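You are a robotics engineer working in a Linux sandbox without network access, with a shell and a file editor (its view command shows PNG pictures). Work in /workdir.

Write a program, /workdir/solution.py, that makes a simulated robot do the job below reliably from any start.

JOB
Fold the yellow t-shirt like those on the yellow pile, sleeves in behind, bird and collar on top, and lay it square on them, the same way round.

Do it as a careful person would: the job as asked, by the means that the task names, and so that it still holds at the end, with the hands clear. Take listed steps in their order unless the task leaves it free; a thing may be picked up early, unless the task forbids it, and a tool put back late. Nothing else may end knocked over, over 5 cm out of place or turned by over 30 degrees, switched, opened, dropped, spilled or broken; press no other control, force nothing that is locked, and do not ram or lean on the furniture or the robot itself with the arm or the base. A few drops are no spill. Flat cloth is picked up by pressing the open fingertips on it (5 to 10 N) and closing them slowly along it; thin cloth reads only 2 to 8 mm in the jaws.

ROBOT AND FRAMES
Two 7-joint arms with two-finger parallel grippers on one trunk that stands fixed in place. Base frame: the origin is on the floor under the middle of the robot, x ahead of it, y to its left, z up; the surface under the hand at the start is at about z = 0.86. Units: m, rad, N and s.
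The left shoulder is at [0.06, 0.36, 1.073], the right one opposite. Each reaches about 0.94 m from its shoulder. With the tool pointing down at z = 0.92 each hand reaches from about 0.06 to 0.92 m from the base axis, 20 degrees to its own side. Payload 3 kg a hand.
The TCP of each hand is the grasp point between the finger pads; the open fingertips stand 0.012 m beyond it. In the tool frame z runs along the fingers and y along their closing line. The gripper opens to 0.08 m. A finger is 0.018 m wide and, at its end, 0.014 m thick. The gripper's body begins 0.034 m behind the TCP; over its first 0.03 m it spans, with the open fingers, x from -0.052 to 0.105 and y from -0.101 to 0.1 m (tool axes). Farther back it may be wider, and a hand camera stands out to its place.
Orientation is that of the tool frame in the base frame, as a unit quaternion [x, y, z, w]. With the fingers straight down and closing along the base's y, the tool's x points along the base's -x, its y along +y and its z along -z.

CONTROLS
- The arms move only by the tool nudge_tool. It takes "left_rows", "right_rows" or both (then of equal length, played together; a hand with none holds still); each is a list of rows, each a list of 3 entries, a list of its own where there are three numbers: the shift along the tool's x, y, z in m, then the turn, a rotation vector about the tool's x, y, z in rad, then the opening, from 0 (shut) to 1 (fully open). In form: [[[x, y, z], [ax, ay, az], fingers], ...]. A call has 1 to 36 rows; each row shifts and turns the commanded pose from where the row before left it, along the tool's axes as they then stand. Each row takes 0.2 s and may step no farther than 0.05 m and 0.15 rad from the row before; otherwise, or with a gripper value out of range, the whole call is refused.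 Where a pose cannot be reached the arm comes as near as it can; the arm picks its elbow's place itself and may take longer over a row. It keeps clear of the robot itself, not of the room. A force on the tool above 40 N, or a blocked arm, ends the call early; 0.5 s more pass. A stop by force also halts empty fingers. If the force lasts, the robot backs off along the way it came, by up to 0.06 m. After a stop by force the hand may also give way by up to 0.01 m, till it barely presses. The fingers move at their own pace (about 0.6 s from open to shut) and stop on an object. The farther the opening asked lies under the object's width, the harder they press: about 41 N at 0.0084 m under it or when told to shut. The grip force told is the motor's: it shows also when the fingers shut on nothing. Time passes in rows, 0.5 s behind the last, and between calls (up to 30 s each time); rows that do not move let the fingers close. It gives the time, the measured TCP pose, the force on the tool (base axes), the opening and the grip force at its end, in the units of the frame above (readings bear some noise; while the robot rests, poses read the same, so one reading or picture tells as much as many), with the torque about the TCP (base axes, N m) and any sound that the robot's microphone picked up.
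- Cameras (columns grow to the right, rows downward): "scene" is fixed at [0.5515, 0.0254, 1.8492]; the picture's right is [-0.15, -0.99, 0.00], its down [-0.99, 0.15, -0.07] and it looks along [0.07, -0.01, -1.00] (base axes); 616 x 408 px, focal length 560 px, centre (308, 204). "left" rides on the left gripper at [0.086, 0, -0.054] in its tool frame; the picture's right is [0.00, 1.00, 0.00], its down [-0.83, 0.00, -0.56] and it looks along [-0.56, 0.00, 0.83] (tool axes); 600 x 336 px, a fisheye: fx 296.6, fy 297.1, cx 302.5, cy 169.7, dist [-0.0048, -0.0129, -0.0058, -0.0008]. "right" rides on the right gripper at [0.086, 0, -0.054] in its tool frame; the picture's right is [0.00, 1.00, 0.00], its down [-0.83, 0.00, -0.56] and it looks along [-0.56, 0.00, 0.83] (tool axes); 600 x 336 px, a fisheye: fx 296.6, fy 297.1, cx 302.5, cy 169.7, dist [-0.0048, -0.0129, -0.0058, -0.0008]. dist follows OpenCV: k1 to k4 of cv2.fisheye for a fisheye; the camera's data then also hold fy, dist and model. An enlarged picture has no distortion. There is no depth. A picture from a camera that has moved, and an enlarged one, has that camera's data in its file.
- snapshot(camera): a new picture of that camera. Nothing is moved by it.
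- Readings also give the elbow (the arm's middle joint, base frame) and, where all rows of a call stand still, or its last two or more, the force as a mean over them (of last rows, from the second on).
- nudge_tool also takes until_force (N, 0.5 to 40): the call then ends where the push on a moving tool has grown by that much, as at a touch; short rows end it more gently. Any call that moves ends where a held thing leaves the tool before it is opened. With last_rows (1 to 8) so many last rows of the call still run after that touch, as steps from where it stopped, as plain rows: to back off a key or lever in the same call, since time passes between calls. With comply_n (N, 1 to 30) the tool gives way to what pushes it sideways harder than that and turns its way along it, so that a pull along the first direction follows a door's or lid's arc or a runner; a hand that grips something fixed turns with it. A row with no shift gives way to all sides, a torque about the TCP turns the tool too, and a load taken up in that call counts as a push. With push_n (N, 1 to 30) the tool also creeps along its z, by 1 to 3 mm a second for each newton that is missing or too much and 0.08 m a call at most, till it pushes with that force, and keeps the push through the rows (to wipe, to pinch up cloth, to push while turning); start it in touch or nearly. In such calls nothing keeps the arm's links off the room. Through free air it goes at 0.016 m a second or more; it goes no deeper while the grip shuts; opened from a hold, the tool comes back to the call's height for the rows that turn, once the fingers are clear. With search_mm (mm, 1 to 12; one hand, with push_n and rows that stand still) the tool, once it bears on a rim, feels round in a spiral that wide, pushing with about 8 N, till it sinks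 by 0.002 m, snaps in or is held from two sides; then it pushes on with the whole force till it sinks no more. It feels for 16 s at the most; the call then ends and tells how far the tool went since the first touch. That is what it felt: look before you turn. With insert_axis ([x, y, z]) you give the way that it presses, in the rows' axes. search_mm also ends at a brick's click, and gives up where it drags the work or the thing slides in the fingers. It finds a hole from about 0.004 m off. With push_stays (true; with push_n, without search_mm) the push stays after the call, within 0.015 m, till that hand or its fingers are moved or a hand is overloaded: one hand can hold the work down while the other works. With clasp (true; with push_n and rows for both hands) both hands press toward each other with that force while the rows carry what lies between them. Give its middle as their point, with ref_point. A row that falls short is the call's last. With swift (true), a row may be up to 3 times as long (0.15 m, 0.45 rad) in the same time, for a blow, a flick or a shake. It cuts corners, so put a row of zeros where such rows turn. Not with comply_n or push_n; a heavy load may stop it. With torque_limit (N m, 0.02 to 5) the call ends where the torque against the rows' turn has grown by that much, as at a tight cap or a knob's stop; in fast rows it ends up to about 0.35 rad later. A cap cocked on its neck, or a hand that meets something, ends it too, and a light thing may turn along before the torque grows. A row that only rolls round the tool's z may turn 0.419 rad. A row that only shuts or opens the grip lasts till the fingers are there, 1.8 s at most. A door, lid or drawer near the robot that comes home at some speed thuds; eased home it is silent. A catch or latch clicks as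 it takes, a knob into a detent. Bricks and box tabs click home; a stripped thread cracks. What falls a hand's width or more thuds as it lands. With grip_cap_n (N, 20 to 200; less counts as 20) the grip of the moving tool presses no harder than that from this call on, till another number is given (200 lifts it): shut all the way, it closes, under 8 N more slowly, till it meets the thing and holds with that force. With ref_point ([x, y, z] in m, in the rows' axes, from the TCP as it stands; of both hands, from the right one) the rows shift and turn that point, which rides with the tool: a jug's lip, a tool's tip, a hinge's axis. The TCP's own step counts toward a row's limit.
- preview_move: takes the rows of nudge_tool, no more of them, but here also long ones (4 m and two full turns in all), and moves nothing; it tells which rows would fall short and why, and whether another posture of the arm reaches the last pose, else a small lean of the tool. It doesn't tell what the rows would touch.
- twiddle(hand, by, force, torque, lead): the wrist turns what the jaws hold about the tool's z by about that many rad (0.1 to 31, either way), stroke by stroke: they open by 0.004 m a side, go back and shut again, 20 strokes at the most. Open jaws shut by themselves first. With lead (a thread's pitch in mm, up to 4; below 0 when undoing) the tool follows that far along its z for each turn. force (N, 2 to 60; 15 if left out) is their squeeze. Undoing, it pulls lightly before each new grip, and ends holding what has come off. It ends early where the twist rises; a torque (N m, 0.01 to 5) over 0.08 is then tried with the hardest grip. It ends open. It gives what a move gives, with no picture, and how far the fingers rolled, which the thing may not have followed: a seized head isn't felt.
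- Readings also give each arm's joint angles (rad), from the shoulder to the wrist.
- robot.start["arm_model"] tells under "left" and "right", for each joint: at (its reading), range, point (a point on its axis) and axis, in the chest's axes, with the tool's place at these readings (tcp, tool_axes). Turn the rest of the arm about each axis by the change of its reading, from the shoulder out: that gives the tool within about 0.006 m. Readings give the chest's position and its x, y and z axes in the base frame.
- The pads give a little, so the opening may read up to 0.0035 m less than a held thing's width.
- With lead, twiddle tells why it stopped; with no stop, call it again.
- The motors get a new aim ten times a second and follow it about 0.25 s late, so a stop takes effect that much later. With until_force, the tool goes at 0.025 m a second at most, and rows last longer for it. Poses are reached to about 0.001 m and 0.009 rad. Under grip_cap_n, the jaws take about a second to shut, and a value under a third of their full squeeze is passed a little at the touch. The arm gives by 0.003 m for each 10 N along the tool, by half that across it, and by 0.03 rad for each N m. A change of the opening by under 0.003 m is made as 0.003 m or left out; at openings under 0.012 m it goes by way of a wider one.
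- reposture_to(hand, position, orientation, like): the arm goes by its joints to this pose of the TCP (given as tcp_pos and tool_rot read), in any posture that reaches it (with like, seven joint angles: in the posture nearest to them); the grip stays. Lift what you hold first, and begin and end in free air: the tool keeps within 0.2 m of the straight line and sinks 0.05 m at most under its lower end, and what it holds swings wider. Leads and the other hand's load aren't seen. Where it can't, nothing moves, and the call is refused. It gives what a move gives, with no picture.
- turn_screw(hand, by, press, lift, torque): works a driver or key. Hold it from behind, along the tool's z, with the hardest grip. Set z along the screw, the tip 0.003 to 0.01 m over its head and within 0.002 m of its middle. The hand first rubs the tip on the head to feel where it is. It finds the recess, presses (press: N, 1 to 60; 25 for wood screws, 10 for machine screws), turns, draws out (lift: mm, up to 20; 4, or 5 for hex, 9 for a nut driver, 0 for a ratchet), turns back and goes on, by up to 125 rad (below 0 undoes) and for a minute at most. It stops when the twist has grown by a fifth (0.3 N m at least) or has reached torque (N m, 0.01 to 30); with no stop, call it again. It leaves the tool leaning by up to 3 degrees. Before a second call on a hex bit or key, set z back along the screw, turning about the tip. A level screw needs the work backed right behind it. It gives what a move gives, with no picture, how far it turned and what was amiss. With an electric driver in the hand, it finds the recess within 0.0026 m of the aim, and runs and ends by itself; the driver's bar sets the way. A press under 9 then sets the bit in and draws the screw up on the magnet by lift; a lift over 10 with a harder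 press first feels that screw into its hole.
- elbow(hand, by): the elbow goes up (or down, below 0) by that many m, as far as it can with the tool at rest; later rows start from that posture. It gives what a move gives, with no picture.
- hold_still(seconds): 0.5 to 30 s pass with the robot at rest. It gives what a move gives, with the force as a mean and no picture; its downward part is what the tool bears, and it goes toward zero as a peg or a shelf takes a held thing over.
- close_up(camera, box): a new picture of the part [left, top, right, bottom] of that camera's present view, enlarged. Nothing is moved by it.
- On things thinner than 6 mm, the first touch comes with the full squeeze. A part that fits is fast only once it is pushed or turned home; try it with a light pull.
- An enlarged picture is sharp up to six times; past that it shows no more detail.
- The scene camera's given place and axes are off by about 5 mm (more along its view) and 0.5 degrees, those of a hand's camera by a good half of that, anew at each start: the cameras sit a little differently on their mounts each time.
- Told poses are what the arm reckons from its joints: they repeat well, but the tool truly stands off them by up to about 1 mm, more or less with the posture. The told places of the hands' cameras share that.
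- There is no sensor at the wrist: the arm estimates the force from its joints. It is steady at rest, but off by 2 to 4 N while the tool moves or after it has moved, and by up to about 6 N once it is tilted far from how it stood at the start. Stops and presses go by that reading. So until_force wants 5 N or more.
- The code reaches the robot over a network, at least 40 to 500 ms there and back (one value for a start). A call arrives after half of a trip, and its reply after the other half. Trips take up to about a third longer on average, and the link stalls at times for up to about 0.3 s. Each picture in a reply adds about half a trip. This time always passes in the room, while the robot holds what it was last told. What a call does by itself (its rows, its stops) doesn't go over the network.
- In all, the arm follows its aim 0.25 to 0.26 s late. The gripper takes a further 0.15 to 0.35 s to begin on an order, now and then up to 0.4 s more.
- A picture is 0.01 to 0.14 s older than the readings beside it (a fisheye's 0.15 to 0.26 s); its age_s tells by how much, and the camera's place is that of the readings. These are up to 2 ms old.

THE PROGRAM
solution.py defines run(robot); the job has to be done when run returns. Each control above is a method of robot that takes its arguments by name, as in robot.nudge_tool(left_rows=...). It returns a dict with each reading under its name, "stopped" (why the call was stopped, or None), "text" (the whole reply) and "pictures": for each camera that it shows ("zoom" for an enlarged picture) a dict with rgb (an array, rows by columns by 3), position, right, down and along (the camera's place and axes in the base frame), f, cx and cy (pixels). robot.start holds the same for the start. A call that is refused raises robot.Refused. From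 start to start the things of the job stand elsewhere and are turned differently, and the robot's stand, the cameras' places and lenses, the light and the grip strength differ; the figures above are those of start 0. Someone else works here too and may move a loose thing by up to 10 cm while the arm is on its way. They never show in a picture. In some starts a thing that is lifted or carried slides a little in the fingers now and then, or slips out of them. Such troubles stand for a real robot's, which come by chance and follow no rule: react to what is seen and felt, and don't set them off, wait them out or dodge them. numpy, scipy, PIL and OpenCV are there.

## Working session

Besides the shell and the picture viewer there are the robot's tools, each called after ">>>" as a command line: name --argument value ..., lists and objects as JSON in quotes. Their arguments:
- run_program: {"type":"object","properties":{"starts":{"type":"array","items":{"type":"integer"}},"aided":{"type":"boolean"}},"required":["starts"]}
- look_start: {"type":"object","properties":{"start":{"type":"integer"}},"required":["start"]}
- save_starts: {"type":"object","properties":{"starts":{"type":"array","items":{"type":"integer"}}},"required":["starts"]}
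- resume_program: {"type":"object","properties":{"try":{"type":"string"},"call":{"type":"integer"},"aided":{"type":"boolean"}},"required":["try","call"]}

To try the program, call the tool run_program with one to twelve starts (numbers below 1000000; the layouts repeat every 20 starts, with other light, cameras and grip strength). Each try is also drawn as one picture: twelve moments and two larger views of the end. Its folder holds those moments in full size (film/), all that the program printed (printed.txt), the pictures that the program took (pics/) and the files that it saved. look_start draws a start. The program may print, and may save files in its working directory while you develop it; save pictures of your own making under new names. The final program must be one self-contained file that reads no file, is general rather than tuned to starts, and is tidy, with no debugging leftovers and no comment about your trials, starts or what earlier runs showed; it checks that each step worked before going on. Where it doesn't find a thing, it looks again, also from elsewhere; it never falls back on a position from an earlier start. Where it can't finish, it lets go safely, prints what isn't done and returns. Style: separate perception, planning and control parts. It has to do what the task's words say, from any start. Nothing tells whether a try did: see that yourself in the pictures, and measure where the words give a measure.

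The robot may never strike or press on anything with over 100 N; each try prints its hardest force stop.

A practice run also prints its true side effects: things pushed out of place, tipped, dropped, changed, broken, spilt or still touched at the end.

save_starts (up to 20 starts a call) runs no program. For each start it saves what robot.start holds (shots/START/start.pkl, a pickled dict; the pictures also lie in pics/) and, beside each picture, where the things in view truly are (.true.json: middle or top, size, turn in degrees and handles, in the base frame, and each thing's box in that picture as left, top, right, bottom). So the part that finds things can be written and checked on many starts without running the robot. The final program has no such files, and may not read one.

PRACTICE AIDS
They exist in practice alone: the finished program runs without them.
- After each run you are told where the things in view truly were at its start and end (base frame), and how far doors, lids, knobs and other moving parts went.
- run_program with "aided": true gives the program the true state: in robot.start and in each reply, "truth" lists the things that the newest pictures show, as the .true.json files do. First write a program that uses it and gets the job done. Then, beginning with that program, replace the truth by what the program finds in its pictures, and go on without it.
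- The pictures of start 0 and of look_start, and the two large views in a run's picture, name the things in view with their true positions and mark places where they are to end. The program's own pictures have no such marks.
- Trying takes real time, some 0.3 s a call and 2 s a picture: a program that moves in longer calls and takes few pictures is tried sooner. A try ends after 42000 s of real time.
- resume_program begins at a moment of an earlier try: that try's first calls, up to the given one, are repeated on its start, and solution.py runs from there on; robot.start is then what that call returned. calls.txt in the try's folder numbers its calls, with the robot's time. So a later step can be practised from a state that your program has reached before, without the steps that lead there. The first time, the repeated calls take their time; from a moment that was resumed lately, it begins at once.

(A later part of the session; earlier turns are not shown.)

```bash
cd /workdir; for d in runs/01[3-6]_start* runs/022_start*; do echo -n "${d:5} "; grep '## pinched' $d/log.txt | cut -c12- | tr '\n' ' '; echo " presses $(grep -c "left_rows': 9, 'push_n': 8" $d/log.txt) shuts $(grep "push_n': 8" $d/log.txt | grep -c "left_rows': 1,")"; done
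```

```text
013_start60 3.4/3.6 3.2/2.8 6.2/7.0  presses 3 shuts 0
013_start61 3.2/3.0 3.5/3.0 6.2/5.4  presses 3 shuts 0
013_start62 3.2/3.4 3.2/3.2 7.0/6.5  presses 4 shuts 0
013_start64 3.4/3.6 3.1/4.1 5.0/6.2  presses 3 shuts 0
013_start65 3.3/3.7 3.2/2.9 8.5/6.0  presses 3 shuts 0
013_start66 3.6/3.4 3.6/3.4 8.2/6.8  presses 4 shuts 0
013_start67 3.2/3.5 3.2/2.8 6.6/4.9  presses 3 shuts 0
013_start70 3.3/3.6 3.2/3.2 7.2/6.5  presses 3 shuts 0
013_start72 3.0/3.7 3.7/3.0 7.1/5.3  presses 3 shuts 1
013_start73 3.4/3.1 3.4/3.1 6.5/6.0  presses 3 shuts 0
013_start74 3.0/3.2 3.5/3.2 6.2/6.2  presses 3 shuts 0
013_start77 3.4/3.0 3.4/3.2 6.2/5.3  presses 3 shuts 0
014_start80 3.0/3.8 3.4/3.4 7.2/6.8  presses 3 shuts 0
014_start81 4.0/3.6 3.6/3.6 7.3/6.9  presses 3 shuts 0
014_start82 4.1/3.7 3.4/3.7 7.1/7.1  presses 3 shuts 0
014_start85 3.4/3.7 3.0/3.4 5.5/6.7  presses 3 shuts 0
014_start87 3.2/3.2 2.6/3.1 5.3/6.5  presses 3 shuts 0
014_start88 3.1/3.1 3.4/3.4 8.4/6.5  presses 3 shuts 0
014_start91 3.0/3.3 3.6/3.3 5.3/5.6  presses 3 shuts 0
014_start92 3.9/3.9 3.4/3.1 7.8/7.0  presses 3 shuts 0
014_start93 3.2/3.2 3.2/3.2 6.2/6.0  presses 4 shuts 0
014_start95 4.0/3.5 2.7/3.5 7.0/7.0  presses 3 shuts 0
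014_start96 3.5/3.7 3.2/3.9 6.9/7.1  presses 3 shuts 0
014_start97 3.5/3.0 3.2/2.4 6.7/5.1  presses 3 shuts 0
015_start101 3.4/3.0 3.4/3.4 8.7/7.2  presses 5 shuts 0
015_start102 3.6/3.2 3.2/3.2 6.8/6.8  presses 3 shuts 0
015_start103 3.4/3.2 2.1/2.9 6.3/6.7  presses 3 shuts 0
015_start104 3.6/3.6 2.5/3.6 7.5/6.8  presses 4 shuts 0
015_start106 3.6/3.6 3.9/3.9 6.2/5.9  presses 3 shuts 0
015_start107 3.0/3.4 3.4/3.0 6.2/6.7  presses 3 shuts 0
015_start109 3.6/3.9 2.4/3.6 6.0/7.0  presses 3 shuts 0
015_start112 3.5/3.2 3.2/2.2 6.6/6.2  presses 3 shuts 0
015_start113 4.2/3.8 3.8/3.8 6.1/6.8  presses 3 shuts 0
015_start115 4.0/3.8 3.2/3.2 6.8/7.4  presses 3 shuts 0
015_start117 3.8/3.8 3.5/3.8 6.3/5.9  presses 3 shuts 0
015_start118 3.2/3.2 3.4/2.8 6.4/7.0  presses 3 shuts 0
016_start120 3.2/3.5 3.2/3.2 6.6/7.3  presses 4 shuts 15
016_start121 2.9/3.0 3.2/3.0 4.9/6.3  presses 4 shuts 15
016_start122 3.1/3.1  presses 1 shuts 5
016_start125 3.1/3.4 3.4/3.1 6.1/6.1  presses 3 shuts 15
016_start127 3.0/3.4 3.8/3.0 7.2/5.7  presses 3 shuts 15
016_start128 3.2/3.2 3.2/3.2 6.5/7.0  presses 3 shuts 16
016_start130 3.4/3.5 3.7/3.5 7.1/7.2  presses 4 shuts 17
016_start132 3.4/3.4 3.7/3.4 6.5/6.5  presses 4 shuts 16
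016_start133 3.2/3.2 3.4/3.7 6.5/6.6  presses 3 shuts 15
016_start134 3.2/3.5 3.5/3.5 6.5/6.0  presses 3 shuts 16
016_start136 3.2/3.5 3.5/3.2 6.9/6.7  presses 3 shuts 16
016_start139 3.1/3.2 3.4/3.0 6.4/5.2  presses 3 shuts 16
022_start1000 3.2/3.2 2.9/2.9 5.0/6.1  presses 3 shuts 15
022_start1001 4.0/4.0 4.0/3.4 2.2/3.4 3.6/8.1 6.5/6.1  presses 7 shuts 31
022_start1013 3.8/3.2 4.2/3.5 6.7/6.1  presses 3 shuts 16
022_start1022 3.3/3.3 3.3/3.3 6.7/6.3  presses 3 shuts 15
022_start1028 3.6/3.6 3.6/3.6 7.2/6.0  presses 4 shuts 15
022_start1039 3.5/3.5 3.5/3.2 7.4/7.0  presses 3 shuts 15
022_start1046 3.7/3.5 3.2/3.0 6.7/6.0  presses 3 shuts 15
022_start1052 2.8/3.2 3.2/3.2 6.4/5.2  presses 3 shuts 15
022_start1071 3.6/3.6 4.0/3.3 6.9/6.3  presses 3 shuts 15
022_start1076 3.6/3.6 3.3/3.0 7.3/7.3  presses 3 shuts 15
022_start1083 3.4/3.5 3.4/3.0 5.4/6.6  presses 4 shuts 16
022_start1095 3.6/3.6 3.3/3.3 6.0/7.2  presses 3 shuts 15
```

```bash
cd /workdir; grep -v '^    Q' runs/015_start101/log.txt | tail -120 | cut -c1-250
```

```text
56 snapshot {'camera': 'left'} real=1129
    TRUTH {'corners': [[0.415, -0.21, 0.862], [0.6, -0.317, 0.873], [0.75, -0.001, 0.865], [0.488, 0.058, 0.866]], 'own_corners': [[0.415, -0.21, 0.862], [0.559, -0.298, 0.862], [0.625, -0.037, 0.861], [0.488, 0.058, 0.866]], 'neck': [0.704, 0.012, 0
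## placed_by (array([ 0.    , -0.0002]), 0.0011, 0.0003)
57 reposture_to {'hand': 'right'} real=1131 t=102.9 l [0.5468, 0.3319, 1.1773] Fz0.7 w0.0802 r [0.546, -0.1786, 1.2781] Fz1.0 w0.0802
58 snapshot {'camera': 'right'} real=1133
    TRUTH {'corners': [[0.415, -0.21, 0.862], [0.6, -0.317, 0.873], [0.75, -0.001, 0.865], [0.488, 0.058, 0.866]], 'own_corners': [[0.415, -0.21, 0.862], [0.559, -0.298, 0.862], [0.625, -0.037, 0.861], [0.488, 0.058, 0.866]], 'neck': [0.704, 0.012, 0
## look Frame(origin=array([ 0.5316, -0.2774]), angle=1.0385) [[133, 133, 134, 211, 133], [80, 78, 77, 74, 70]]
59 reposture_to {'hand': 'right'} real=1144 t=107.1 l [0.5467, 0.3319, 1.1773] Fz1.7 w0.0802 r [0.4946, -0.2318, 1.0151] Fz-0.4 w0.0802
60 reposture_to {'hand': 'left'} real=1152 t=110.5 l [0.6161, 0.0421, 1.0153] Fz1.1 w0.0802 r [0.4947, -0.2316, 1.015] Fz-1.5 w0.0802
61 nudge_tool {'left_rows': 3} real=1156 t=112.2 l [0.6333, 0.0312, 0.9245] Fz0.4 w0.0350 r [0.4763, -0.2213, 0.9251] Fz-0.8 w0.0350
62 snapshot {'camera': 'left'} real=1159
    TRUTH {'corners': [[0.415, -0.21, 0.862], [0.6, -0.317, 0.873], [0.75, -0.001, 0.865], [0.488, 0.058, 0.866]], 'own_corners': [[0.415, -0.21, 0.862], [0.559, -0.298, 0.862], [0.625, -0.037, 0.861], [0.488, 0.058, 0.866]], 'neck': [0.704, 0.012, 0
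## mismatch 0.0
63 snapshot {'camera': 'right'} real=1161
    TRUTH {'corners': [[0.415, -0.21, 0.862], [0.6, -0.317, 0.873], [0.75, -0.001, 0.865], [0.488, 0.058, 0.866]], 'own_corners': [[0.415, -0.21, 0.862], [0.559, -0.298, 0.862], [0.625, -0.037, 0.861], [0.488, 0.058, 0.866]], 'neck': [0.704, 0.012, 0
## mismatch 0.0
64 nudge_tool {'left_rows': 3} real=1172 t=114.1 l [0.6331, 0.0312, 0.8835] Fz2.0 w0.0350 r [0.4766, -0.2218, 0.8832] Fz0.1 w0.0350
65 nudge_tool {'left_rows': 9, 'push_n': 8} real=1240 t=116.5 l [0.6336, 0.0314, 0.8747] Fz7.5 w0.0350 r [0.4772, -0.222, 0.8751] Fz8.4 w0.0350
66 nudge_tool {'left_rows': 6, 'push_n': 8} real=1383 t=120.3 l [0.6339, 0.0309, 0.8749] Fz7.4 w0.0034 r [0.4773, -0.2217, 0.8751] Fz9.0 w0.0034
67 nudge_tool {'left_rows': 4} real=1428 t=121.7 l [0.633, 0.0315, 0.9215] Fz0.6 w0.0034 r [0.4759, -0.2225, 0.923] Fz0.3 w0.0034
## pinched 3.4/3.4
68 nudge_tool {'left_rows': 8} real=1495 t=124.0 l [0.725, -0.0249, 1.0153] Fz0.0 w0.0034 r [0.5674, -0.2778, 1.0151] Fz-1.6 w0.0034
69 nudge_tool {'left_rows': 5} real=1550 t=125.6 l [0.685, -0.0005, 0.9191] Fz1.8 w0.0034 r [0.5272, -0.2536, 0.919] Fz-0.2 w0.0034
70 nudge_tool {'left_rows': 5} real=1616 t=127.3 l [0.63, 0.0354, 0.8868] Fz1.2 w0.0034 r [0.4732, -0.2193, 0.8867] Fz0.1 w0.0034
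71 nudge_tool {'left_rows': 1} real=1653 t=128.5 l [0.6297, 0.0353, 0.8875] Fz1.2 w0.0353 r [0.4727, -0.219, 0.887] Fz-0.4 w0.0353
72 nudge_tool {'left_rows': 5} real=1668 t=130.1 l [0.6111, 0.0458, 0.9314] Fz1.9 w0.0353 r [0.4539, -0.2078, 0.9321] Fz-1.0 w0.0353
73 nudge_tool {'left_rows': 5} real=1672 t=131.8 l [0.5968, 0.0529, 1.0731] Fz-0.1 w0.0353 r [0.4745, -0.2192, 1.0741] Fz-0.8 w0.0353
74 reposture_to {'hand': 'left'} real=1680 t=134.6 l [0.5462, 0.3317, 1.1787] Fz0.2 w0.0353 r [0.475, -0.2189, 1.0736] Fz1.6 w0.0353
75 reposture_to {'hand': 'right'} real=1688 t=137.2 l [0.5465, 0.3321, 1.1786] Fz1.9 w0.0353 r [0.4922, -0.1094, 1.2786] Fz-1.1 w0.0353
76 nudge_tool {'left_rows': 1} real=1691 t=138.7 l [0.5467, 0.3322, 1.1782] Fz2.7 w0.0798 r [0.4919, -0.1098, 1.2782] Fz-0.2 w0.0794
77 snapshot {'camera': 'left'} real=1693
    TRUTH {'corners': [[0.455, -0.228, 0.863], [0.59, -0.311, 0.871], [0.751, -0.028, 0.864], [0.63, 0.05, 0.874]], 'own_corners': [[0.479, -0.246, 0.862], [0.552, -0.291, 0.862], [0.619, -0.032, 0.861], [0.678, -0.062, 0.864]], 'neck': [0.688, 0.02,
## placed_by (array([ 0.0001, -0.0003]), 0.0005, 0.0003)
78 reposture_to {'hand': 'right'} real=1696 t=139.8 l [0.5467, 0.3322, 1.1783] Fz2.8 w0.0798 r [0.492, -0.1098, 1.2783] Fz-0.1 w0.0794
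79 snapshot {'camera': 'right'} real=1698
    TRUTH {'corners': [[0.455, -0.228, 0.863], [0.59, -0.311, 0.871], [0.751, -0.028, 0.864], [0.63, 0.05, 0.874]], 'own_corners': [[0.479, -0.246, 0.862], [0.552, -0.291, 0.862], [0.619, -0.032, 0.861], [0.678, -0.062, 0.864]], 'neck': [0.688, 0.02,
## look Frame(origin=array([ 0.5242, -0.2697]), angle=1.0226) [[77, 80, 76, 76, 79], [81, 78, 76, 73, 71]]
## strip Slab(frame=Frame(origin=array([ 0.612 , -0.1243]), angle=1.0318), length=0.3432, width=0.1533) (Hold(centre=array([ 0.6105, -0.1281]), angle=-0.5389, span=0.1246, z=0.868, lean=0.13, pitch=0.0), 0.1676)
80 reposture_to {'hand': 'right'} real=1706 t=143.6 l [0.5464, 0.332, 1.1784] Fz1.8 w0.0798 r [0.7096, -0.2291, 1.0198] Fz-0.1 w0.0794
81 reposture_to {'hand': 'left'} real=1714 t=146.3 l [0.5114, -0.0271, 1.0203] Fz2.5 w0.0798 r [0.7095, -0.2287, 1.0198] Fz-0.5 w0.0794
82 nudge_tool {'left_rows': 4} real=1718 t=147.9 l [0.5563, -0.0948, 0.9297] Fz0.9 w0.0517 r [0.665, -0.1623, 0.9301] Fz-0.1 w0.0517
83 snapshot {'camera': 'left'} real=1720
    TRUTH {'corners': [[0.455, -0.228, 0.863], [0.59, -0.311, 0.871], [0.751, -0.028, 0.864], [0.63, 0.05, 0.874]], 'own_corners': [[0.479, -0.246, 0.862], [0.552, -0.291, 0.862], [0.619, -0.032, 0.861], [0.678, -0.062, 0.864]], 'neck': [0.688, 0.02,
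## mismatch 0.0041
84 snapshot {'camera': 'right'} real=1723
    TRUTH {'corners': [[0.455, -0.228, 0.863], [0.59, -0.311, 0.871], [0.751, -0.028, 0.864], [0.63, 0.05, 0.874]], 'own_corners': [[0.479, -0.246, 0.862], [0.552, -0.291, 0.862], [0.619, -0.032, 0.861], [0.678, -0.062, 0.864]], 'neck': [0.688, 0.02,
## mismatch 0.0
85 nudge_tool {'left_rows': 3} real=1735 t=149.7 l [0.5554, -0.0951, 0.8877] Fz2.4 w0.0517 r [0.665, -0.16, 0.8883] Fz0.5 w0.0517
86 nudge_tool {'left_rows': 9, 'push_n': 8} real=1813 t=152.1 l [0.5566, -0.0963, 0.8781] Fz3.6 w0.0517 r [0.664, -0.1601, 0.8763] Fz7.9 w0.0513
87 nudge_tool {'left_rows': 9, 'push_n': 8} real=1944 t=154.5 l [0.5571, -0.0964, 0.8775] Fz7.7 w0.0517 r [0.6639, -0.1601, 0.8763] Fz7.0 w0.0513
## REFUSED nudge_tool None None the controller broke the call off; the robot may have moved
88 nudge_tool {'left_rows': 1} real=2592 t=166.5 l [0.5577, -0.0965, 0.8781] Fz4.1 w0.0068 r [0.6637, -0.159, 0.8766] Fz1.1 w0.0065
89 nudge_tool {'left_rows': 1} real=2685 t=167.9 l [0.5576, -0.0964, 0.8779] Fz4.5 w0.0346 r [0.6636, -0.159, 0.8765] Fz1.7 w0.0346
90 nudge_tool {'left_rows': 6} real=2727 t=169.7 l [0.5583, -0.0965, 1.0292] Fz1.6 w0.0350 r [0.6641, -0.1597, 1.0297] Fz-1.6 w0.0346
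91 reposture_to {'hand': 'left'} real=2737 t=172.6 l [0.5459, 0.3326, 1.1786] Fz0.8 w0.0350 r [0.6639, -0.1593, 1.0295] Fz-0.6 w0.0346
92 reposture_to {'hand': 'right'} real=2747 t=176.1 l [0.5462, 0.3324, 1.1784] Fz2.4 w0.0350 r [0.5152, -0.1283, 1.2779] Fz-1.6 w0.0346
93 nudge_tool {'left_rows': 1} real=2752 t=177.5 l [0.5461, 0.3323, 1.1785] Fz2.2 w0.0794 r [0.5152, -0.1288, 1.2779] Fz-1.1 w0.0794
94 snapshot {'camera': 'left'} real=2755
    TRUTH {'corners': [[0.456, -0.211, 0.871], [0.594, -0.301, 0.862], [0.744, -0.038, 0.864], [0.62, 0.039, 0.873]], 'own_corners': [[0.482, -0.233, 0.862], [0.557, -0.282, 0.861], [0.613, -0.041, 0.861], [0.672, -0.072, 0.864]], 'neck': [0.68, 0.01
## placed_by (array([-0.0001, -0.0007]), 0.0013, 0.0008)
95 reposture_to {'hand': 'right'} real=2758 t=178.6 l [0.5461, 0.3323, 1.1785] Fz2.3 w0.0794 r [0.5152, -0.1288, 1.2779] Fz-1.1 w0.0794
96 snapshot {'camera': 'right'} real=2760
    TRUTH {'corners': [[0.456, -0.211, 0.871], [0.594, -0.301, 0.862], [0.744, -0.038, 0.864], [0.62, 0.039, 0.873]], 'own_corners': [[0.482, -0.233, 0.862], [0.557, -0.282, 0.861], [0.613, -0.041, 0.861], [0.672, -0.072, 0.864]], 'neck': [0.68, 0.01
## look Frame(origin=array([ 0.5168, -0.2781]), angle=1.0208) [[74, 84, 75, 78, 80], [75, 78, 76, 73, 71]]
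## strip Slab(frame=Frame(origin=array([ 0.6096, -0.1231]), angle=1.0216), length=0.3177, width=0.1541) (Hold(centre=array([ 0.6038, -0.136 ]), angle=-0.5491, span=0.1243, z=0.868, lean=0.13, pitch=0.0), 0.1448)
97 reposture_to {'hand': 'right'} real=2771 t=182.3 l [0.5462, 0.3321, 1.1785] Fz1.6 w0.0794 r [0.7019, -0.2375, 1.0196] Fz1.3 w0.0794
98 reposture_to {'hand': 'left'} real=2779 t=185.1 l [0.5057, -0.0338, 1.0198] Fz1.7 w0.0794 r [0.7017, -0.2379, 1.0198] Fz-0.5 w0.0794
99 nudge_tool {'left_rows': 4} real=2784 t=186.5 l [0.55, -0.1028, 0.9309] Fz3.1 w0.0517 r [0.6585, -0.1686, 0.9306] Fz-0.7 w0.0517
100 snapshot {'camera': 'left'} real=2787
    TRUTH {'corners': [[0.456, -0.211, 0.871], [0.594, -0.301, 0.862], [0.744, -0.038, 0.864], [0.62, 0.039, 0.873]], 'own_corners': [[0.482, -0.233, 0.862], [0.557, -0.282, 0.861], [0.613, -0.041, 0.861], [0.672, -0.072, 0.864]], 'neck': [0.68, 0.01
## mismatch 0.0
101 snapshot {'camera': 'right'} real=2789
    TRUTH {'corners': [[0.456, -0.211, 0.871], [0.594, -0.301, 0.862], [0.744, -0.038, 0.864], [0.62, 0.039, 0.873]], 'own_corners': [[0.482, -0.233, 0.862], [0.557, -0.282, 0.861], [0.613, -0.041, 0.861], [0.672, -0.072, 0.864]], 'neck': [0.68, 0.01
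## mismatch 0.0001
102 nudge_tool {'left_rows': 3} real=2808 t=188.3 l [0.5492, -0.1029, 0.8873] Fz2.5 w0.0517 r [0.6586, -0.1695, 0.8871] Fz-0.7 w0.0517
103 nudge_tool {'left_rows': 9, 'push_n': 8} real=2923 t=190.8 l [0.5509, -0.1035, 0.8773] Fz7.7 w0.0517 r [0.6569, -0.1693, 0.8762] Fz9.2 w0.0517
104 nudge_tool {'left_rows': 6, 'push_n': 8} real=3399 t=199.1 l [0.5514, -0.1039, 0.8772] Fz8.1 w0.0087 r [0.6575, -0.1688, 0.8762] Fz9.4 w0.0072
105 nudge_tool {'left_rows': 4} real=3482 t=200.5 l [0.5493, -0.1028, 0.9267] Fz1.2 w0.0087 r [0.6571, -0.169, 0.926] Fz-1.4 w0.0072
## pinched 8.7/7.2
106 nudge_tool {'left_rows': 29} real=3841 t=207.7 l [0.69, 0.4007, 1.0723] Fz0.1 w0.0084 r [0.6934, 0.2752, 1.0676] Fz-0.4 w0.0068
107 snapshot {'camera': 'left'} real=3849
    TRUTH {'corners': [[0.651, 0.298, 0.951], [0.739, 0.275, 0.936], [0.744, 0.4, 0.932], [0.67, 0.404, 0.939]], 'own_corners': [[0.684, 0.378, 0.933], [0.683, 0.313, 0.938], [0.675, 0.35, 0.964], [0.709, 0.326, 0.972]], 'neck': [0.712, 0.344, 0.921]
## placed_by (array([0.001 , 0.0014]), 0.0205, 0.0040)
108 snapshot {'camera': 'right'} real=3868
    TRUTH {'corners': [[0.648, 0.299, 0.953], [0.735, 0.274, 0.935], [0.74, 0.398, 0.93], [0.667, 0.402, 0.939]], 'own_corners': [[0.68, 0.377, 0.933], [0.68, 0.314, 0.939], [0.671, 0.349, 0.965], [0.706, 0.325, 0.972]], 'neck': [0.706, 0.343, 0.921]
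## placed_by (array([ 0.0011, -0.0003]), 0.0005, 0.0011)
109 nudge_tool {'left_rows': 12} real=4031 t=212.2 l [0.5404, 0.3911, 0.9858] Fz2.3 w0.0080 r [0.551, 0.2658, 0.9863] Fz-0.4 w0.0068
110 nudge_tool {'left_rows': 4} real=4088 t=213.6 l [0.5186, 0.3906, 0.9379] Fz3.0 w0.0080 r [0.5292, 0.2603, 0.9379] Fz0.4 w0.0068
111 nudge_tool {'left_rows': 1} real=4132 t=215.0 l [0.5185, 0.3911, 0.9375] Fz2.6 w0.0521 r [0.5298, 0.2602, 0.9378] Fz-0.1 w0.0524
112 nudge_tool {'left_rows': 5} real=4159 t=216.6 l [0.4962, 0.3898, 0.9828] Fz0.6 w0.0521 r [0.5076, 0.2582, 0.9834] Fz-2.1 w0.0524
113 nudge_tool {'left_rows': 6} real=4182 t=218.5 l [0.5362, 0.3878, 0.9451] Fz1.1 w0.0399 r [0.5458, 0.2667, 0.9445] Fz1.2 w0.0403
114 nudge_tool {'left_rows': 9, 'push_n': 12} real=4314 t=221.8 l [0.5353, 0.383, 0.9301] Fz12.2 w0.0403 r [0.5434, 0.2731, 0.9268] Fz10.5 w0.0403
115 nudge_tool {'left_rows': 3} real=4344 t=223.2 l [0.5363, 0.3876, 0.9683] Fz1.0 w0.0399 r [0.5479, 0.2667, 0.9679] Fz0.5 w0.0395
116 nudge_tool {'left_rows': 4} real=4356 t=224.6 l [0.5748, 0.3905, 0.9448] Fz1.3 w0.0399 r [0.5851, 0.2698, 0.9441] Fz0.6 w0.0395
117 nudge_tool {'left_rows': 9, 'push_n': 12} real=4453 t=227.0 l [0.5759, 0.3868, 0.93] Fz11.1 w0.0403 r [0.5856, 0.2759, 0.9256] Fz10.0 w0.0399
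118 nudge_tool {'left_rows': 3} real=4503 t=228.3 l [0.5744, 0.3896, 0.9675] Fz1.4 w0.0399 r [0.5848, 0.2713, 0.9657] Fz-1.5 w0.0395
119 nudge_tool {'left_rows': 4} real=4517 t=229.8 l [0.614, 0.3949, 0.9454] Fz2.8 w0.0399 r [0.6231, 0.2733, 0.9443] Fz-0.2 w0.0395
120 nudge_tool {'left_rows': 9, 'push_n': 12} real=4580 t=232.3 l [0.6151, 0.39, 0.9293] Fz8.2 w0.0403 r [0.6253, 0.2806, 0.9279] Fz10.2 w0.0399
121 nudge_tool {'left_rows': 3} real=4609 t=234.2 l [0.6137, 0.3935, 0.9681] Fz1.6 w0.0399 r [0.6229, 0.2742, 0.9647] Fz-1.0 w0.0395
122 nudge_tool {'left_rows': 6} real=4614 t=236.0 l [0.6098, 0.4783, 1.1117] Fz0.6 w0.0399 r [0.6284, 0.1908, 1.1126] Fz-1.2 w0.0395
123 reposture_to {'hand': 'right'} real=4621 t=239.0 l [0.6097, 0.4782, 1.1122] Fz2.9 w0.0399 r [0.5128, -0.1279, 1.2781] Fz-1.0 w0.0395
124 reposture_to {'hand': 'left'} real=4630 t=242.3 l [0.5468, 0.3319, 1.1786] Fz2.3 w0.0399 r [0.513, -0.128, 1.2781] Fz-1.2 w0.0395
125 nudge_tool {'left_rows': 1} real=4633 t=243.7 l [0.5469, 0.332, 1.1784] Fz2.1 w0.0802 r [0.5131, -0.128, 1.2781] Fz-1.1 w0.0798
126 reposture_to {'hand': 'left'} real=4637 t=245.6 l [0.6249, 0.3318, 1.1204] Fz1.2 w0.0802 r [0.5133, -0.1283, 1.278] Fz0.3 w0.0798
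127 snapshot {'camera': 'left'} real=4640
    TRUTH {'corners': [[0.496, 0.395, 0.933], [0.509, 0.25, 0.913], [0.668, 0.273, 0.916], [0.647, 0.427, 0.92]], 'own_corners': [[0.637, 0.384, 0.917], [0.637, 0.316, 0.918], [0.613, 0.348, 0.913], [0.623, 0.33, 0.934]], 'neck': [0.662, 0.356, 0.91]
## end [] Slab(frame=Frame(origin=array([0.5825, 0.3361]), angle=0.1568), length=0.1781, width=0.1516) [-0.0979 -0.074 ] [0.0851 0.0883] [-0.0255  0.0043]
128 reposture_to {'hand': 'left'} real=4648 t=249.7 l [0.5904, 0.5022, 1.0496] Fz0.2 w0.0802 r [0.513, -0.1279, 1.278] Fz0.6 w0.0798
129 nudge_tool {'left_rows': 3} real=4651 t=250.9 l [0.5905, 0.5016, 0.9697] Fz1.7 w0.0802 r [0.5131, -0.1284, 1.278] Fz-0.4 w0.0798
130 snapshot {'camera': 'left'} real=4653
    TRUTH {'corners': [[0.496, 0.395, 0.933], [0.509, 0.25, 0.913], [0.668, 0.273, 0.916], [0.647, 0.427, 0.92]], 'own_corners': [[0.637, 0.384, 0.917], [0.637, 0.316, 0.918], [0.613, 0.348, 0.913], [0.623, 0.33, 0.934]], 'neck': [0.662, 0.356, 0.91]
131 nudge_tool {'left_rows': 4} real=4657 t=252.6 l [0.5901, 0.5421, 1.07] Fz2.2 w0.0802 r [0.513, -0.1278, 1.278] Fz0.2 w0.0798
132 reposture_to {'hand': 'right'} real=4662 t=255.2 l [0.5897, 0.5428, 1.0697] Fz2.0 w0.0802 r [0.5906, 0.1418, 1.0502] Fz-2.1 w0.0798
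133 nudge_tool {'right_rows': 3} real=4665 t=256.4 l [0.5897, 0.5425, 1.0697] Fz1.9 w0.0802 r [0.5902, 0.1416, 0.97] Fz-0.2 w0.0798
134 snapshot {'camera': 'right'} real=4667
    TRUTH {'corners': [[0.496, 0.395, 0.933], [0.509, 0.25, 0.913], [0.668, 0.273, 0.916], [0.647, 0.427, 0.92]], 'own_corners': [[0.637, 0.384, 0.917], [0.637, 0.316, 0.918], [0.613, 0.348, 0.913], [0.623, 0.33, 0.934]], 'neck': [0.662, 0.356, 0.91]
135 nudge_tool {'right_rows': 4} real=4670 t=257.9 l [0.59, 0.5426, 1.0695] Fz1.9 w0.0802 r [0.591, 0.1018, 1.0702] Fz0.2 w0.0798
136 reposture_to {'hand': 'right'} real=4675 t=260.2 l [0.5898, 0.5425, 1.0696] Fz1.3 w0.0802 r [0.5128, -0.1282, 1.278] Fz0.4 w0.0798
137 reposture_to {'hand': 'left'} real=4682 t=264.0 l [0.5463, 0.3318, 1.1782] Fz1.4 w0.0802 r [0.513, -0.128, 1.2779] Fz0.6 w0.0798
138 nudge_tool {'left_rows': 1} real=4684 t=264.8 l [0.5465, 0.3317, 1.178] Fz1.2 w0.0802 r [0.513, -0.128, 1.2779] Fz0.5 w0.0798
```

```bash
cd /workdir; cat dev/hangtab.py; python dev/hangtab.py 013 014 015; cat dev/summ.py; cat dev/ends.py
```

```text
import sys,glob,re,ast,json; sys.path.insert(0,'dev')
import numpy as np, main as M
from scipy.spatial.transform import Rotation
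for run in sys.argv[1:]:
  for d in sorted(glob.glob(f'runs/{run}_start*'),key=lambda d:int(d.split('start')[1])):
    L=open(d+'/log.txt').read()
    if '## end' not in L or 'TRUTH' not in L: continue
    n=int(d.split('start')[1])%20
    T=json.load(open(glob.glob(f'shots/{n}/pics/*left.true.json')[0]))['things']+json.load(open(glob.glob(f'shots/{n}/pics/*scene.true.json')[0]))['things']
    pl=max([x for x in T if x['name'].startswith('folded')],key=lambda x:x['centre'][2])
    fr=M.Frame(np.array(pl['centre'][:2]),np.radians(pl['yaw']+90))
    i=L.rfind('## pinched')
    tr=lambda s:[ast.literal_eval(l.strip()[6:]) for l in s.split('\n') if 'TRUTH' in l]
    before=tr(L[:i])[-1]; after=tr(L[i:]); hang=after[1] if after[1]['top_z']>1.0 else after[0]; end=after[-1]
    tl=[]
    for h in ('left','right'):
        f=sorted(glob.glob(d+f'/pics/*_{h}.png'))[L[:i].count("snapshot {'camera': '%s'}"%h)+1]
        J=json.load(open(f[:-4]+'.json')); 
        z=-0.56*np.array(J['down'])+0.83*np.array(J['along']); zl=fr.axes@z[:2]
        tl+= [np.arctan2(abs(zl[1]),-z[2]),np.arcsin(zl[0])]
    oc=np.array(before['own_corners']); c=np.array(before['corners'])
    gap=np.linalg.norm(oc[0,:2]-oc[1,:2])
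    H=np.array(hang['own_corners']); hl=fr.local(H[:,:2]); hc=fr.local(np.array(hang['corners'])[:,:2])
    E=np.array(end['own_corners']); el=fr.local(E[:,:2]); ec=fr.local(np.array(end['corners'])[:,:2])
    mm=lambda a:' '.join('%4d'%round(1000*x) for x in np.ravel(a))
    print(d[5:].replace('_start',' ').ljust(7),'A' if n in (0,2,3,4,5,7,9,10,15,16,19) else 'T','lean/pitch L %.2f %5.2f R %.2f %5.2f'%tuple(tl),'gap',mm([gap]),'| hang t',mm(hl[:2,1]),'s',mm(hl[:2,0]-hc[:,0].min()),'box',mm([hc[:,1].max(),hc[:,1].min()]),'| end t',mm(el[:2,1]),'s',mm(el[:2,0]),'z',mm(E[:2,2]-0.9),'box',mm([ec[:,1].max(),ec[:,1].min()]))
013 60  A lean/pitch L 0.40  0.00 R 0.40  0.00 gap   84 | hang t   49  -32 s   51   32 box   74  -60 | end t   50  -44 s   73   73 z   17   20 box   80  -79
013 61  T lean/pitch L 0.41  0.01 R 0.93  0.43 gap   76 | hang t   29  -40 s   19   28 box   66  -75 | end t   42  -43 s   67   60 z   20   17 box   97  -80
013 62  A lean/pitch L 0.40 -0.00 R 0.84  0.61 gap   64 | hang t   43  -43 s   33   31 box   77  -81 | end t   54  -52 s   75   78 z   18   18 box   89  -82
013 64  A lean/pitch L 0.40 -0.00 R 0.48  0.07 gap   69 | hang t   31  -27 s   24   20 box   70  -66 | end t   37  -41 s   73   63 z   15   25 box   80  -76
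013 65  A lean/pitch L 0.40  0.00 R 0.66  0.44 gap   53 | hang t   30  -36 s   25   20 box   65  -76 | end t   25  -46 s   76   75 z   22   21 box   76  -74
013 66  T lean/pitch L 0.40 -0.00 R 0.42  0.02 gap   77 | hang t   57  -41 s   35   33 box   70  -64 | end t   65  -43 s   77   73 z   19   17 box   84  -78
013 67  A lean/pitch L 0.40 -0.00 R 0.65  0.39 gap   57 | hang t   44  -42 s   24   29 box   78  -62 | end t   51  -59 s   76   77 z   16   23 box   84  -81
013 70  A lean/pitch L 0.40  0.01 R 0.40  0.01 gap   70 | hang t   48  -36 s   30   21 box   75  -70 | end t   49  -45 s   76   75 z   19   15 box   85  -76
013 72  T lean/pitch L 0.40  0.00 R 0.89  0.44 gap   62 | hang t   49  -52 s   35   31 box   80  -70 | end t   63  -80 s   72   64 z   15   23 box  100  -89
013 73  T lean/pitch L 0.40 -0.00 R 0.75  0.34 gap   75 | hang t   25  -51 s   18   27 box   64  -66 | end t   31 -111 s   65   26 z   18  -25 box   88  -78
013 74  T lean/pitch L 0.41  0.01 R 0.55  0.10 gap   65 | hang t   46  -32 s   37   35 box   64  -63 | end t   60  -33 s   70   66 z   15   15 box   85  -80
013 77  T lean/pitch L 0.41  0.00 R 0.81  0.41 gap   75 | hang t   46  -28 s   31   17 box   62  -74 | end t   61  -38 s   72   65 z   15   15 box   78  -89
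014 80  A lean/pitch L 0.42  0.00 R 0.43 -0.00 gap   32 | hang t   21  -22 s   31   11 box   71  -59 | end t   25  -36 s   78   72 z   19   17 box   83  -83
014 81  T lean/pitch L 0.40  0.00 R 0.99  0.46 gap   44 | hang t   23  -25 s   30   29 box   69  -63 | end t   36  -35 s   64   70 z   20   14 box   96  -72
014 82  A lean/pitch L 0.43 -0.01 R 0.89  0.60 gap   40 | hang t   18  -12 s   10   44 box   56  -83 | end t   27   -7 s   71   55 z   16   27 box   83  -66
014 85  A lean/pitch L 0.41 -0.00 R 0.69  0.47 gap   50 | hang t    6  -10 s   43   39 box   45  -73 | end t   16  -12 s   72   57 z   18   32 box   76  -77
014 87  A lean/pitch L 0.48 -0.00 R 0.74  0.36 gap   52 | hang t    3  -23 s   20   17 box   61  -96 | end t    6  -30 s   68   65 z   25   20 box   72 -100
014 88  T lean/pitch L 0.41 -0.00 R 0.97  0.52 gap   46 | hang t   19  -26 s   28   21 box   65  -65 | end t   30  -37 s   82   70 z   23   17 box   78  -82
014 91  T lean/pitch L 0.40  0.00 R 0.60  0.24 gap   36 | hang t   17  -32 s   20   27 box   68  -58 | end t   26  -39 s   71   67 z   15   15 box   91  -78
014 92  T lean/pitch L 0.48  0.01 R 1.04  0.43 gap   46 | hang t   38  -13 s   24   28 box   69  -79 | end t   48  -26 s   73   72 z   14   19 box   82  -82
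014 93  T lean/pitch L 0.40  0.00 R 0.81  0.37 gap   49 | hang t   11   -8 s   10   39 box   66  -70 | end t   17  -21 s   63   66 z   22   21 box   88  -78
014 95  A lean/pitch L 0.40  0.00 R 0.72  0.40 gap   59 | hang t   33  -34 s   18   26 box   69  -66 | end t   40  -43 s   64   65 z   18   17 box   95  -75
014 96  A lean/pitch L 0.59 -0.00 R 0.90  0.39 gap   31 | hang t   -3  -14 s   15    8 box   55  -73 | end t    3  -21 s   78   70 z   22   21 box   73  -81
014 97  T lean/pitch L 0.41  0.00 R 0.83  0.42 gap   46 | hang t   19  -21 s   26   32 box   60  -62 | end t   28  -17 s   73   62 z   15   29 box   87  -77
015 101 T lean/pitch L 0.41  0.00 R 0.78  0.33 gap   90 | hang t   38  -25 s   39   33 box   64  -69 | end t   49  -19 s   50   45 z   17   18 box   91  -74
015 102 A lean/pitch L 0.40 -0.01 R 0.85  0.61 gap   59 | hang t   20  -46 s   12   40 box   54  -74 | end t   27  -61 s   73   71 z   17   21 box   89  -85
015 103 A lean/pitch L 0.25 -0.00 R 0.60  0.21 gap   54 | hang t   28  -36 s   23   24 box   59  -65 | end t   31  -49 s   71   72 z   15   15 box   76  -79
015 104 A lean/pitch L 0.40 -0.01 R 0.52  0.09 gap   65 | hang t   20  -12 s   44   48 box   64  -52 | end t   24  -18 s   72   75 z   15   23 box   85  -71
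015 106 T lean/pitch L 0.25 -0.00 R 0.41  0.13 gap   77 | hang t   33  -21 s   15   40 box   60  -60 | end t   40  -37 s   68   71 z   17   17 box   89  -81
015 107 A lean/pitch L 0.25 -0.00 R 0.53  0.46 gap   79 | hang t   40  -30 s   32   25 box   76  -72 | end t   49  -49 s   78   76 z   17   17 box   87  -84
015 109 A lean/pitch L 0.41 -0.00 R 0.64  0.21 gap   57 | hang t   25   -8 s   35   47 box   66  -65 | end t   28  -18 s   79   63 z   17   31 box   85  -70
015 112 T lean/pitch L 0.25  0.00 R 0.82  0.53 gap   62 | hang t   24  -42 s   14   26 box   60  -75 | end t   35  -47 s   70   70 z   20   20 box   82  -77
015 113 T lean/pitch L 0.41  0.00 R 0.77  0.35 gap   64 | hang t   33  -29 s   48   54 box   67  -69 | end t   45  -42 s   75   71 z   14   17 box   73  -80
015 115 A lean/pitch L 0.41 -0.00 R 0.78  0.43 gap   83 | hang t   38  -40 s   22   19 box   62  -69 | end t   51  -65 s   70   58 z   16   14 box   84  -91
015 117 T lean/pitch L 0.41  0.01 R 0.88  0.44 gap   65 | hang t   33  -26 s   24   15 box   57  -66 | end t   51  -28 s   72   66 z   15   15 box   80  -70
015 118 T lean/pitch L 0.41  0.00 R 0.83  0.47 gap   71 | hang t   26  -32 s   43   50 box   71  -77 | end t   49  -29 s   79   71 z   16   17 box   99  -76
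import sys,re,glob,ast,numpy as np
run=sys.argv[1]
for d in sorted(glob.glob(f'runs/{run}_start*'),key=lambda d:int(d.split('start')[1])):
    L=open(d+'/log.txt').read().split('\n')
    out=[d.split('_')[1]]; last=None
    for l in L:
        if 'TRUTH' in l: last=ast.literal_eval(l.strip()[6:])
        if l.startswith('## variant'): out.append(l[11:l.rfind('[')])
        if l.startswith('## pile'): out.append('top '+l.split(') ')[1].split()[2])
        if l.startswith('## mismatch'): out.append('m%.2f'%float(l.split()[2]))
        if l.startswith('## pinched'): out.append('P'+l.split()[2])
        if l.startswith('## placed_by'): out.append('pb'+(l.split()[-1][:-1] if 'None' not in l else '-'))
        if l.startswith('## look'): out.append('\n   '+l[l.find('[['):].replace(',',''))
        if l.startswith('## REF'): out.append('REFUSED')
        if 'NOTE' in l and 'left the tool' in l: out.append('SLIP')
        if l.startswith('## strip'): out.append('strip '+' '.join(re.findall(r'(?:length|width)=([\d.]+)',l))+' z%.3f'%(last or {}).get('top_z',0))
        if l.startswith('## end'):
            if not last: last=dict(corners=np.zeros((4,3)),top_z=0)
            c=np.array(last['corners'])[:,:2]
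            out.append('\n   '+re.sub(r'Slab.*?length=','',l[3:])+' sides '+str(np.round(np.linalg.norm(c-np.roll(c,1,0),axis=1),3))+' top%.3f'%last['top_z'])
    print(*out)
import sys,glob,re,ast; sys.path.insert(0,'dev')
import numpy as np, cv2, json
import main as M
from strips import load, local_view
ims=[]
only=[int(a) for a in sys.argv[2:]]
for d in sorted(glob.glob(f'runs/{sys.argv[1]}_start*'),key=lambda d:int(d.split('start')[1])):
    L=open(d+'/log.txt').read()
    if '## end' not in L or (only and int(d.split('start')[1]) not in only): continue
    n=int(d.split('start')[1])%20
    T=json.load(open(glob.glob(f'shots/{n}/pics/*left.true.json')[0]))['things']+json.load(open(glob.glob(f'shots/{n}/pics/*scene.true.json')[0]))['things']
    pl=max([x for x in T if x['name'].startswith('folded')],key=lambda x:x['centre'][2])
    fr=M.Frame(np.array(pl['centre'][:2]),np.radians(pl['yaw']+90))
    cal=np.array(re.search(r'## calib \d \[(.*?)\]',L)[1].split(),float)
    for k,m in enumerate(re.finditer('## end',L)):
        f=sorted(glob.glob(d+'/pics/*_left.png'))[L[:m.start()].count("snapshot {'camera': 'left'}")][:-4]
        im=local_view(M.corrected(load(f),cal),0.925,fr,0.12,0.12,0.0009)[...,::-1].copy()
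        c=im.shape[0]/2
        for a,b,col in ((0.089,0.0815,(255,255,255)),(0.114,0.1065,(0,0,255))): cv2.rectangle(im,(int(c-b/0.0009),int(c-a/0.0009)),(int(c+b/0.0009),int(c+a/0.0009)),col,1)
        cv2.putText(im,d.split('_')[1]+' pat'*k,(2,12),0,0.45,(255,255,0),1)
        sides=[cv2.resize(cv2.imread(d+f'/p{k+1}_side_{h}.jpg')[::-1,::-1][30:180,140:465],(im.shape[1],123),interpolation=cv2.INTER_AREA) for h in ('left','right')]
        ims.append(np.vstack([im]+sides))
cols=min(6,len(ims))
while len(ims)%cols: ims.append(np.zeros_like(ims[0]))
cv2.imwrite('/tmp/m.png',np.vstack([np.hstack(ims[i:i+cols]) for i in range(0,len(ims),cols)]))
```

```bash
cd /workdir; python - <<'E'
import glob,re
for d in sorted(glob.glob('runs/01[0-6]_start*')+glob.glob('runs/022_start*')):
    try: L=[l for l in open(d+'/log.txt') if not l.startswith('    ')]
    except: continue
    out=[]
    for i,l in enumerate(L):
        if l.startswith('## pinched'):
            w=lambda s:[float(x)*1000 for x in re.findall(r' w(0\.\d+)',s)]
            k=[j for j in range(i) if "push_n': 8" in L[j]][-1]
            a,b=w(L[k]),w(L[i-1])
            if a and b and max(abs(a[0]-b[0]),abs(a[1]-b[1]))>0.45: out.append('%.1f/%.1f->%.1f/%.1f'%(*a,*b))
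    if out: print(d,out)
E
```

```text
Traceback (most recent call last):
  File "<stdin>", line 9, in <module>
IndexError: list index out of range
```

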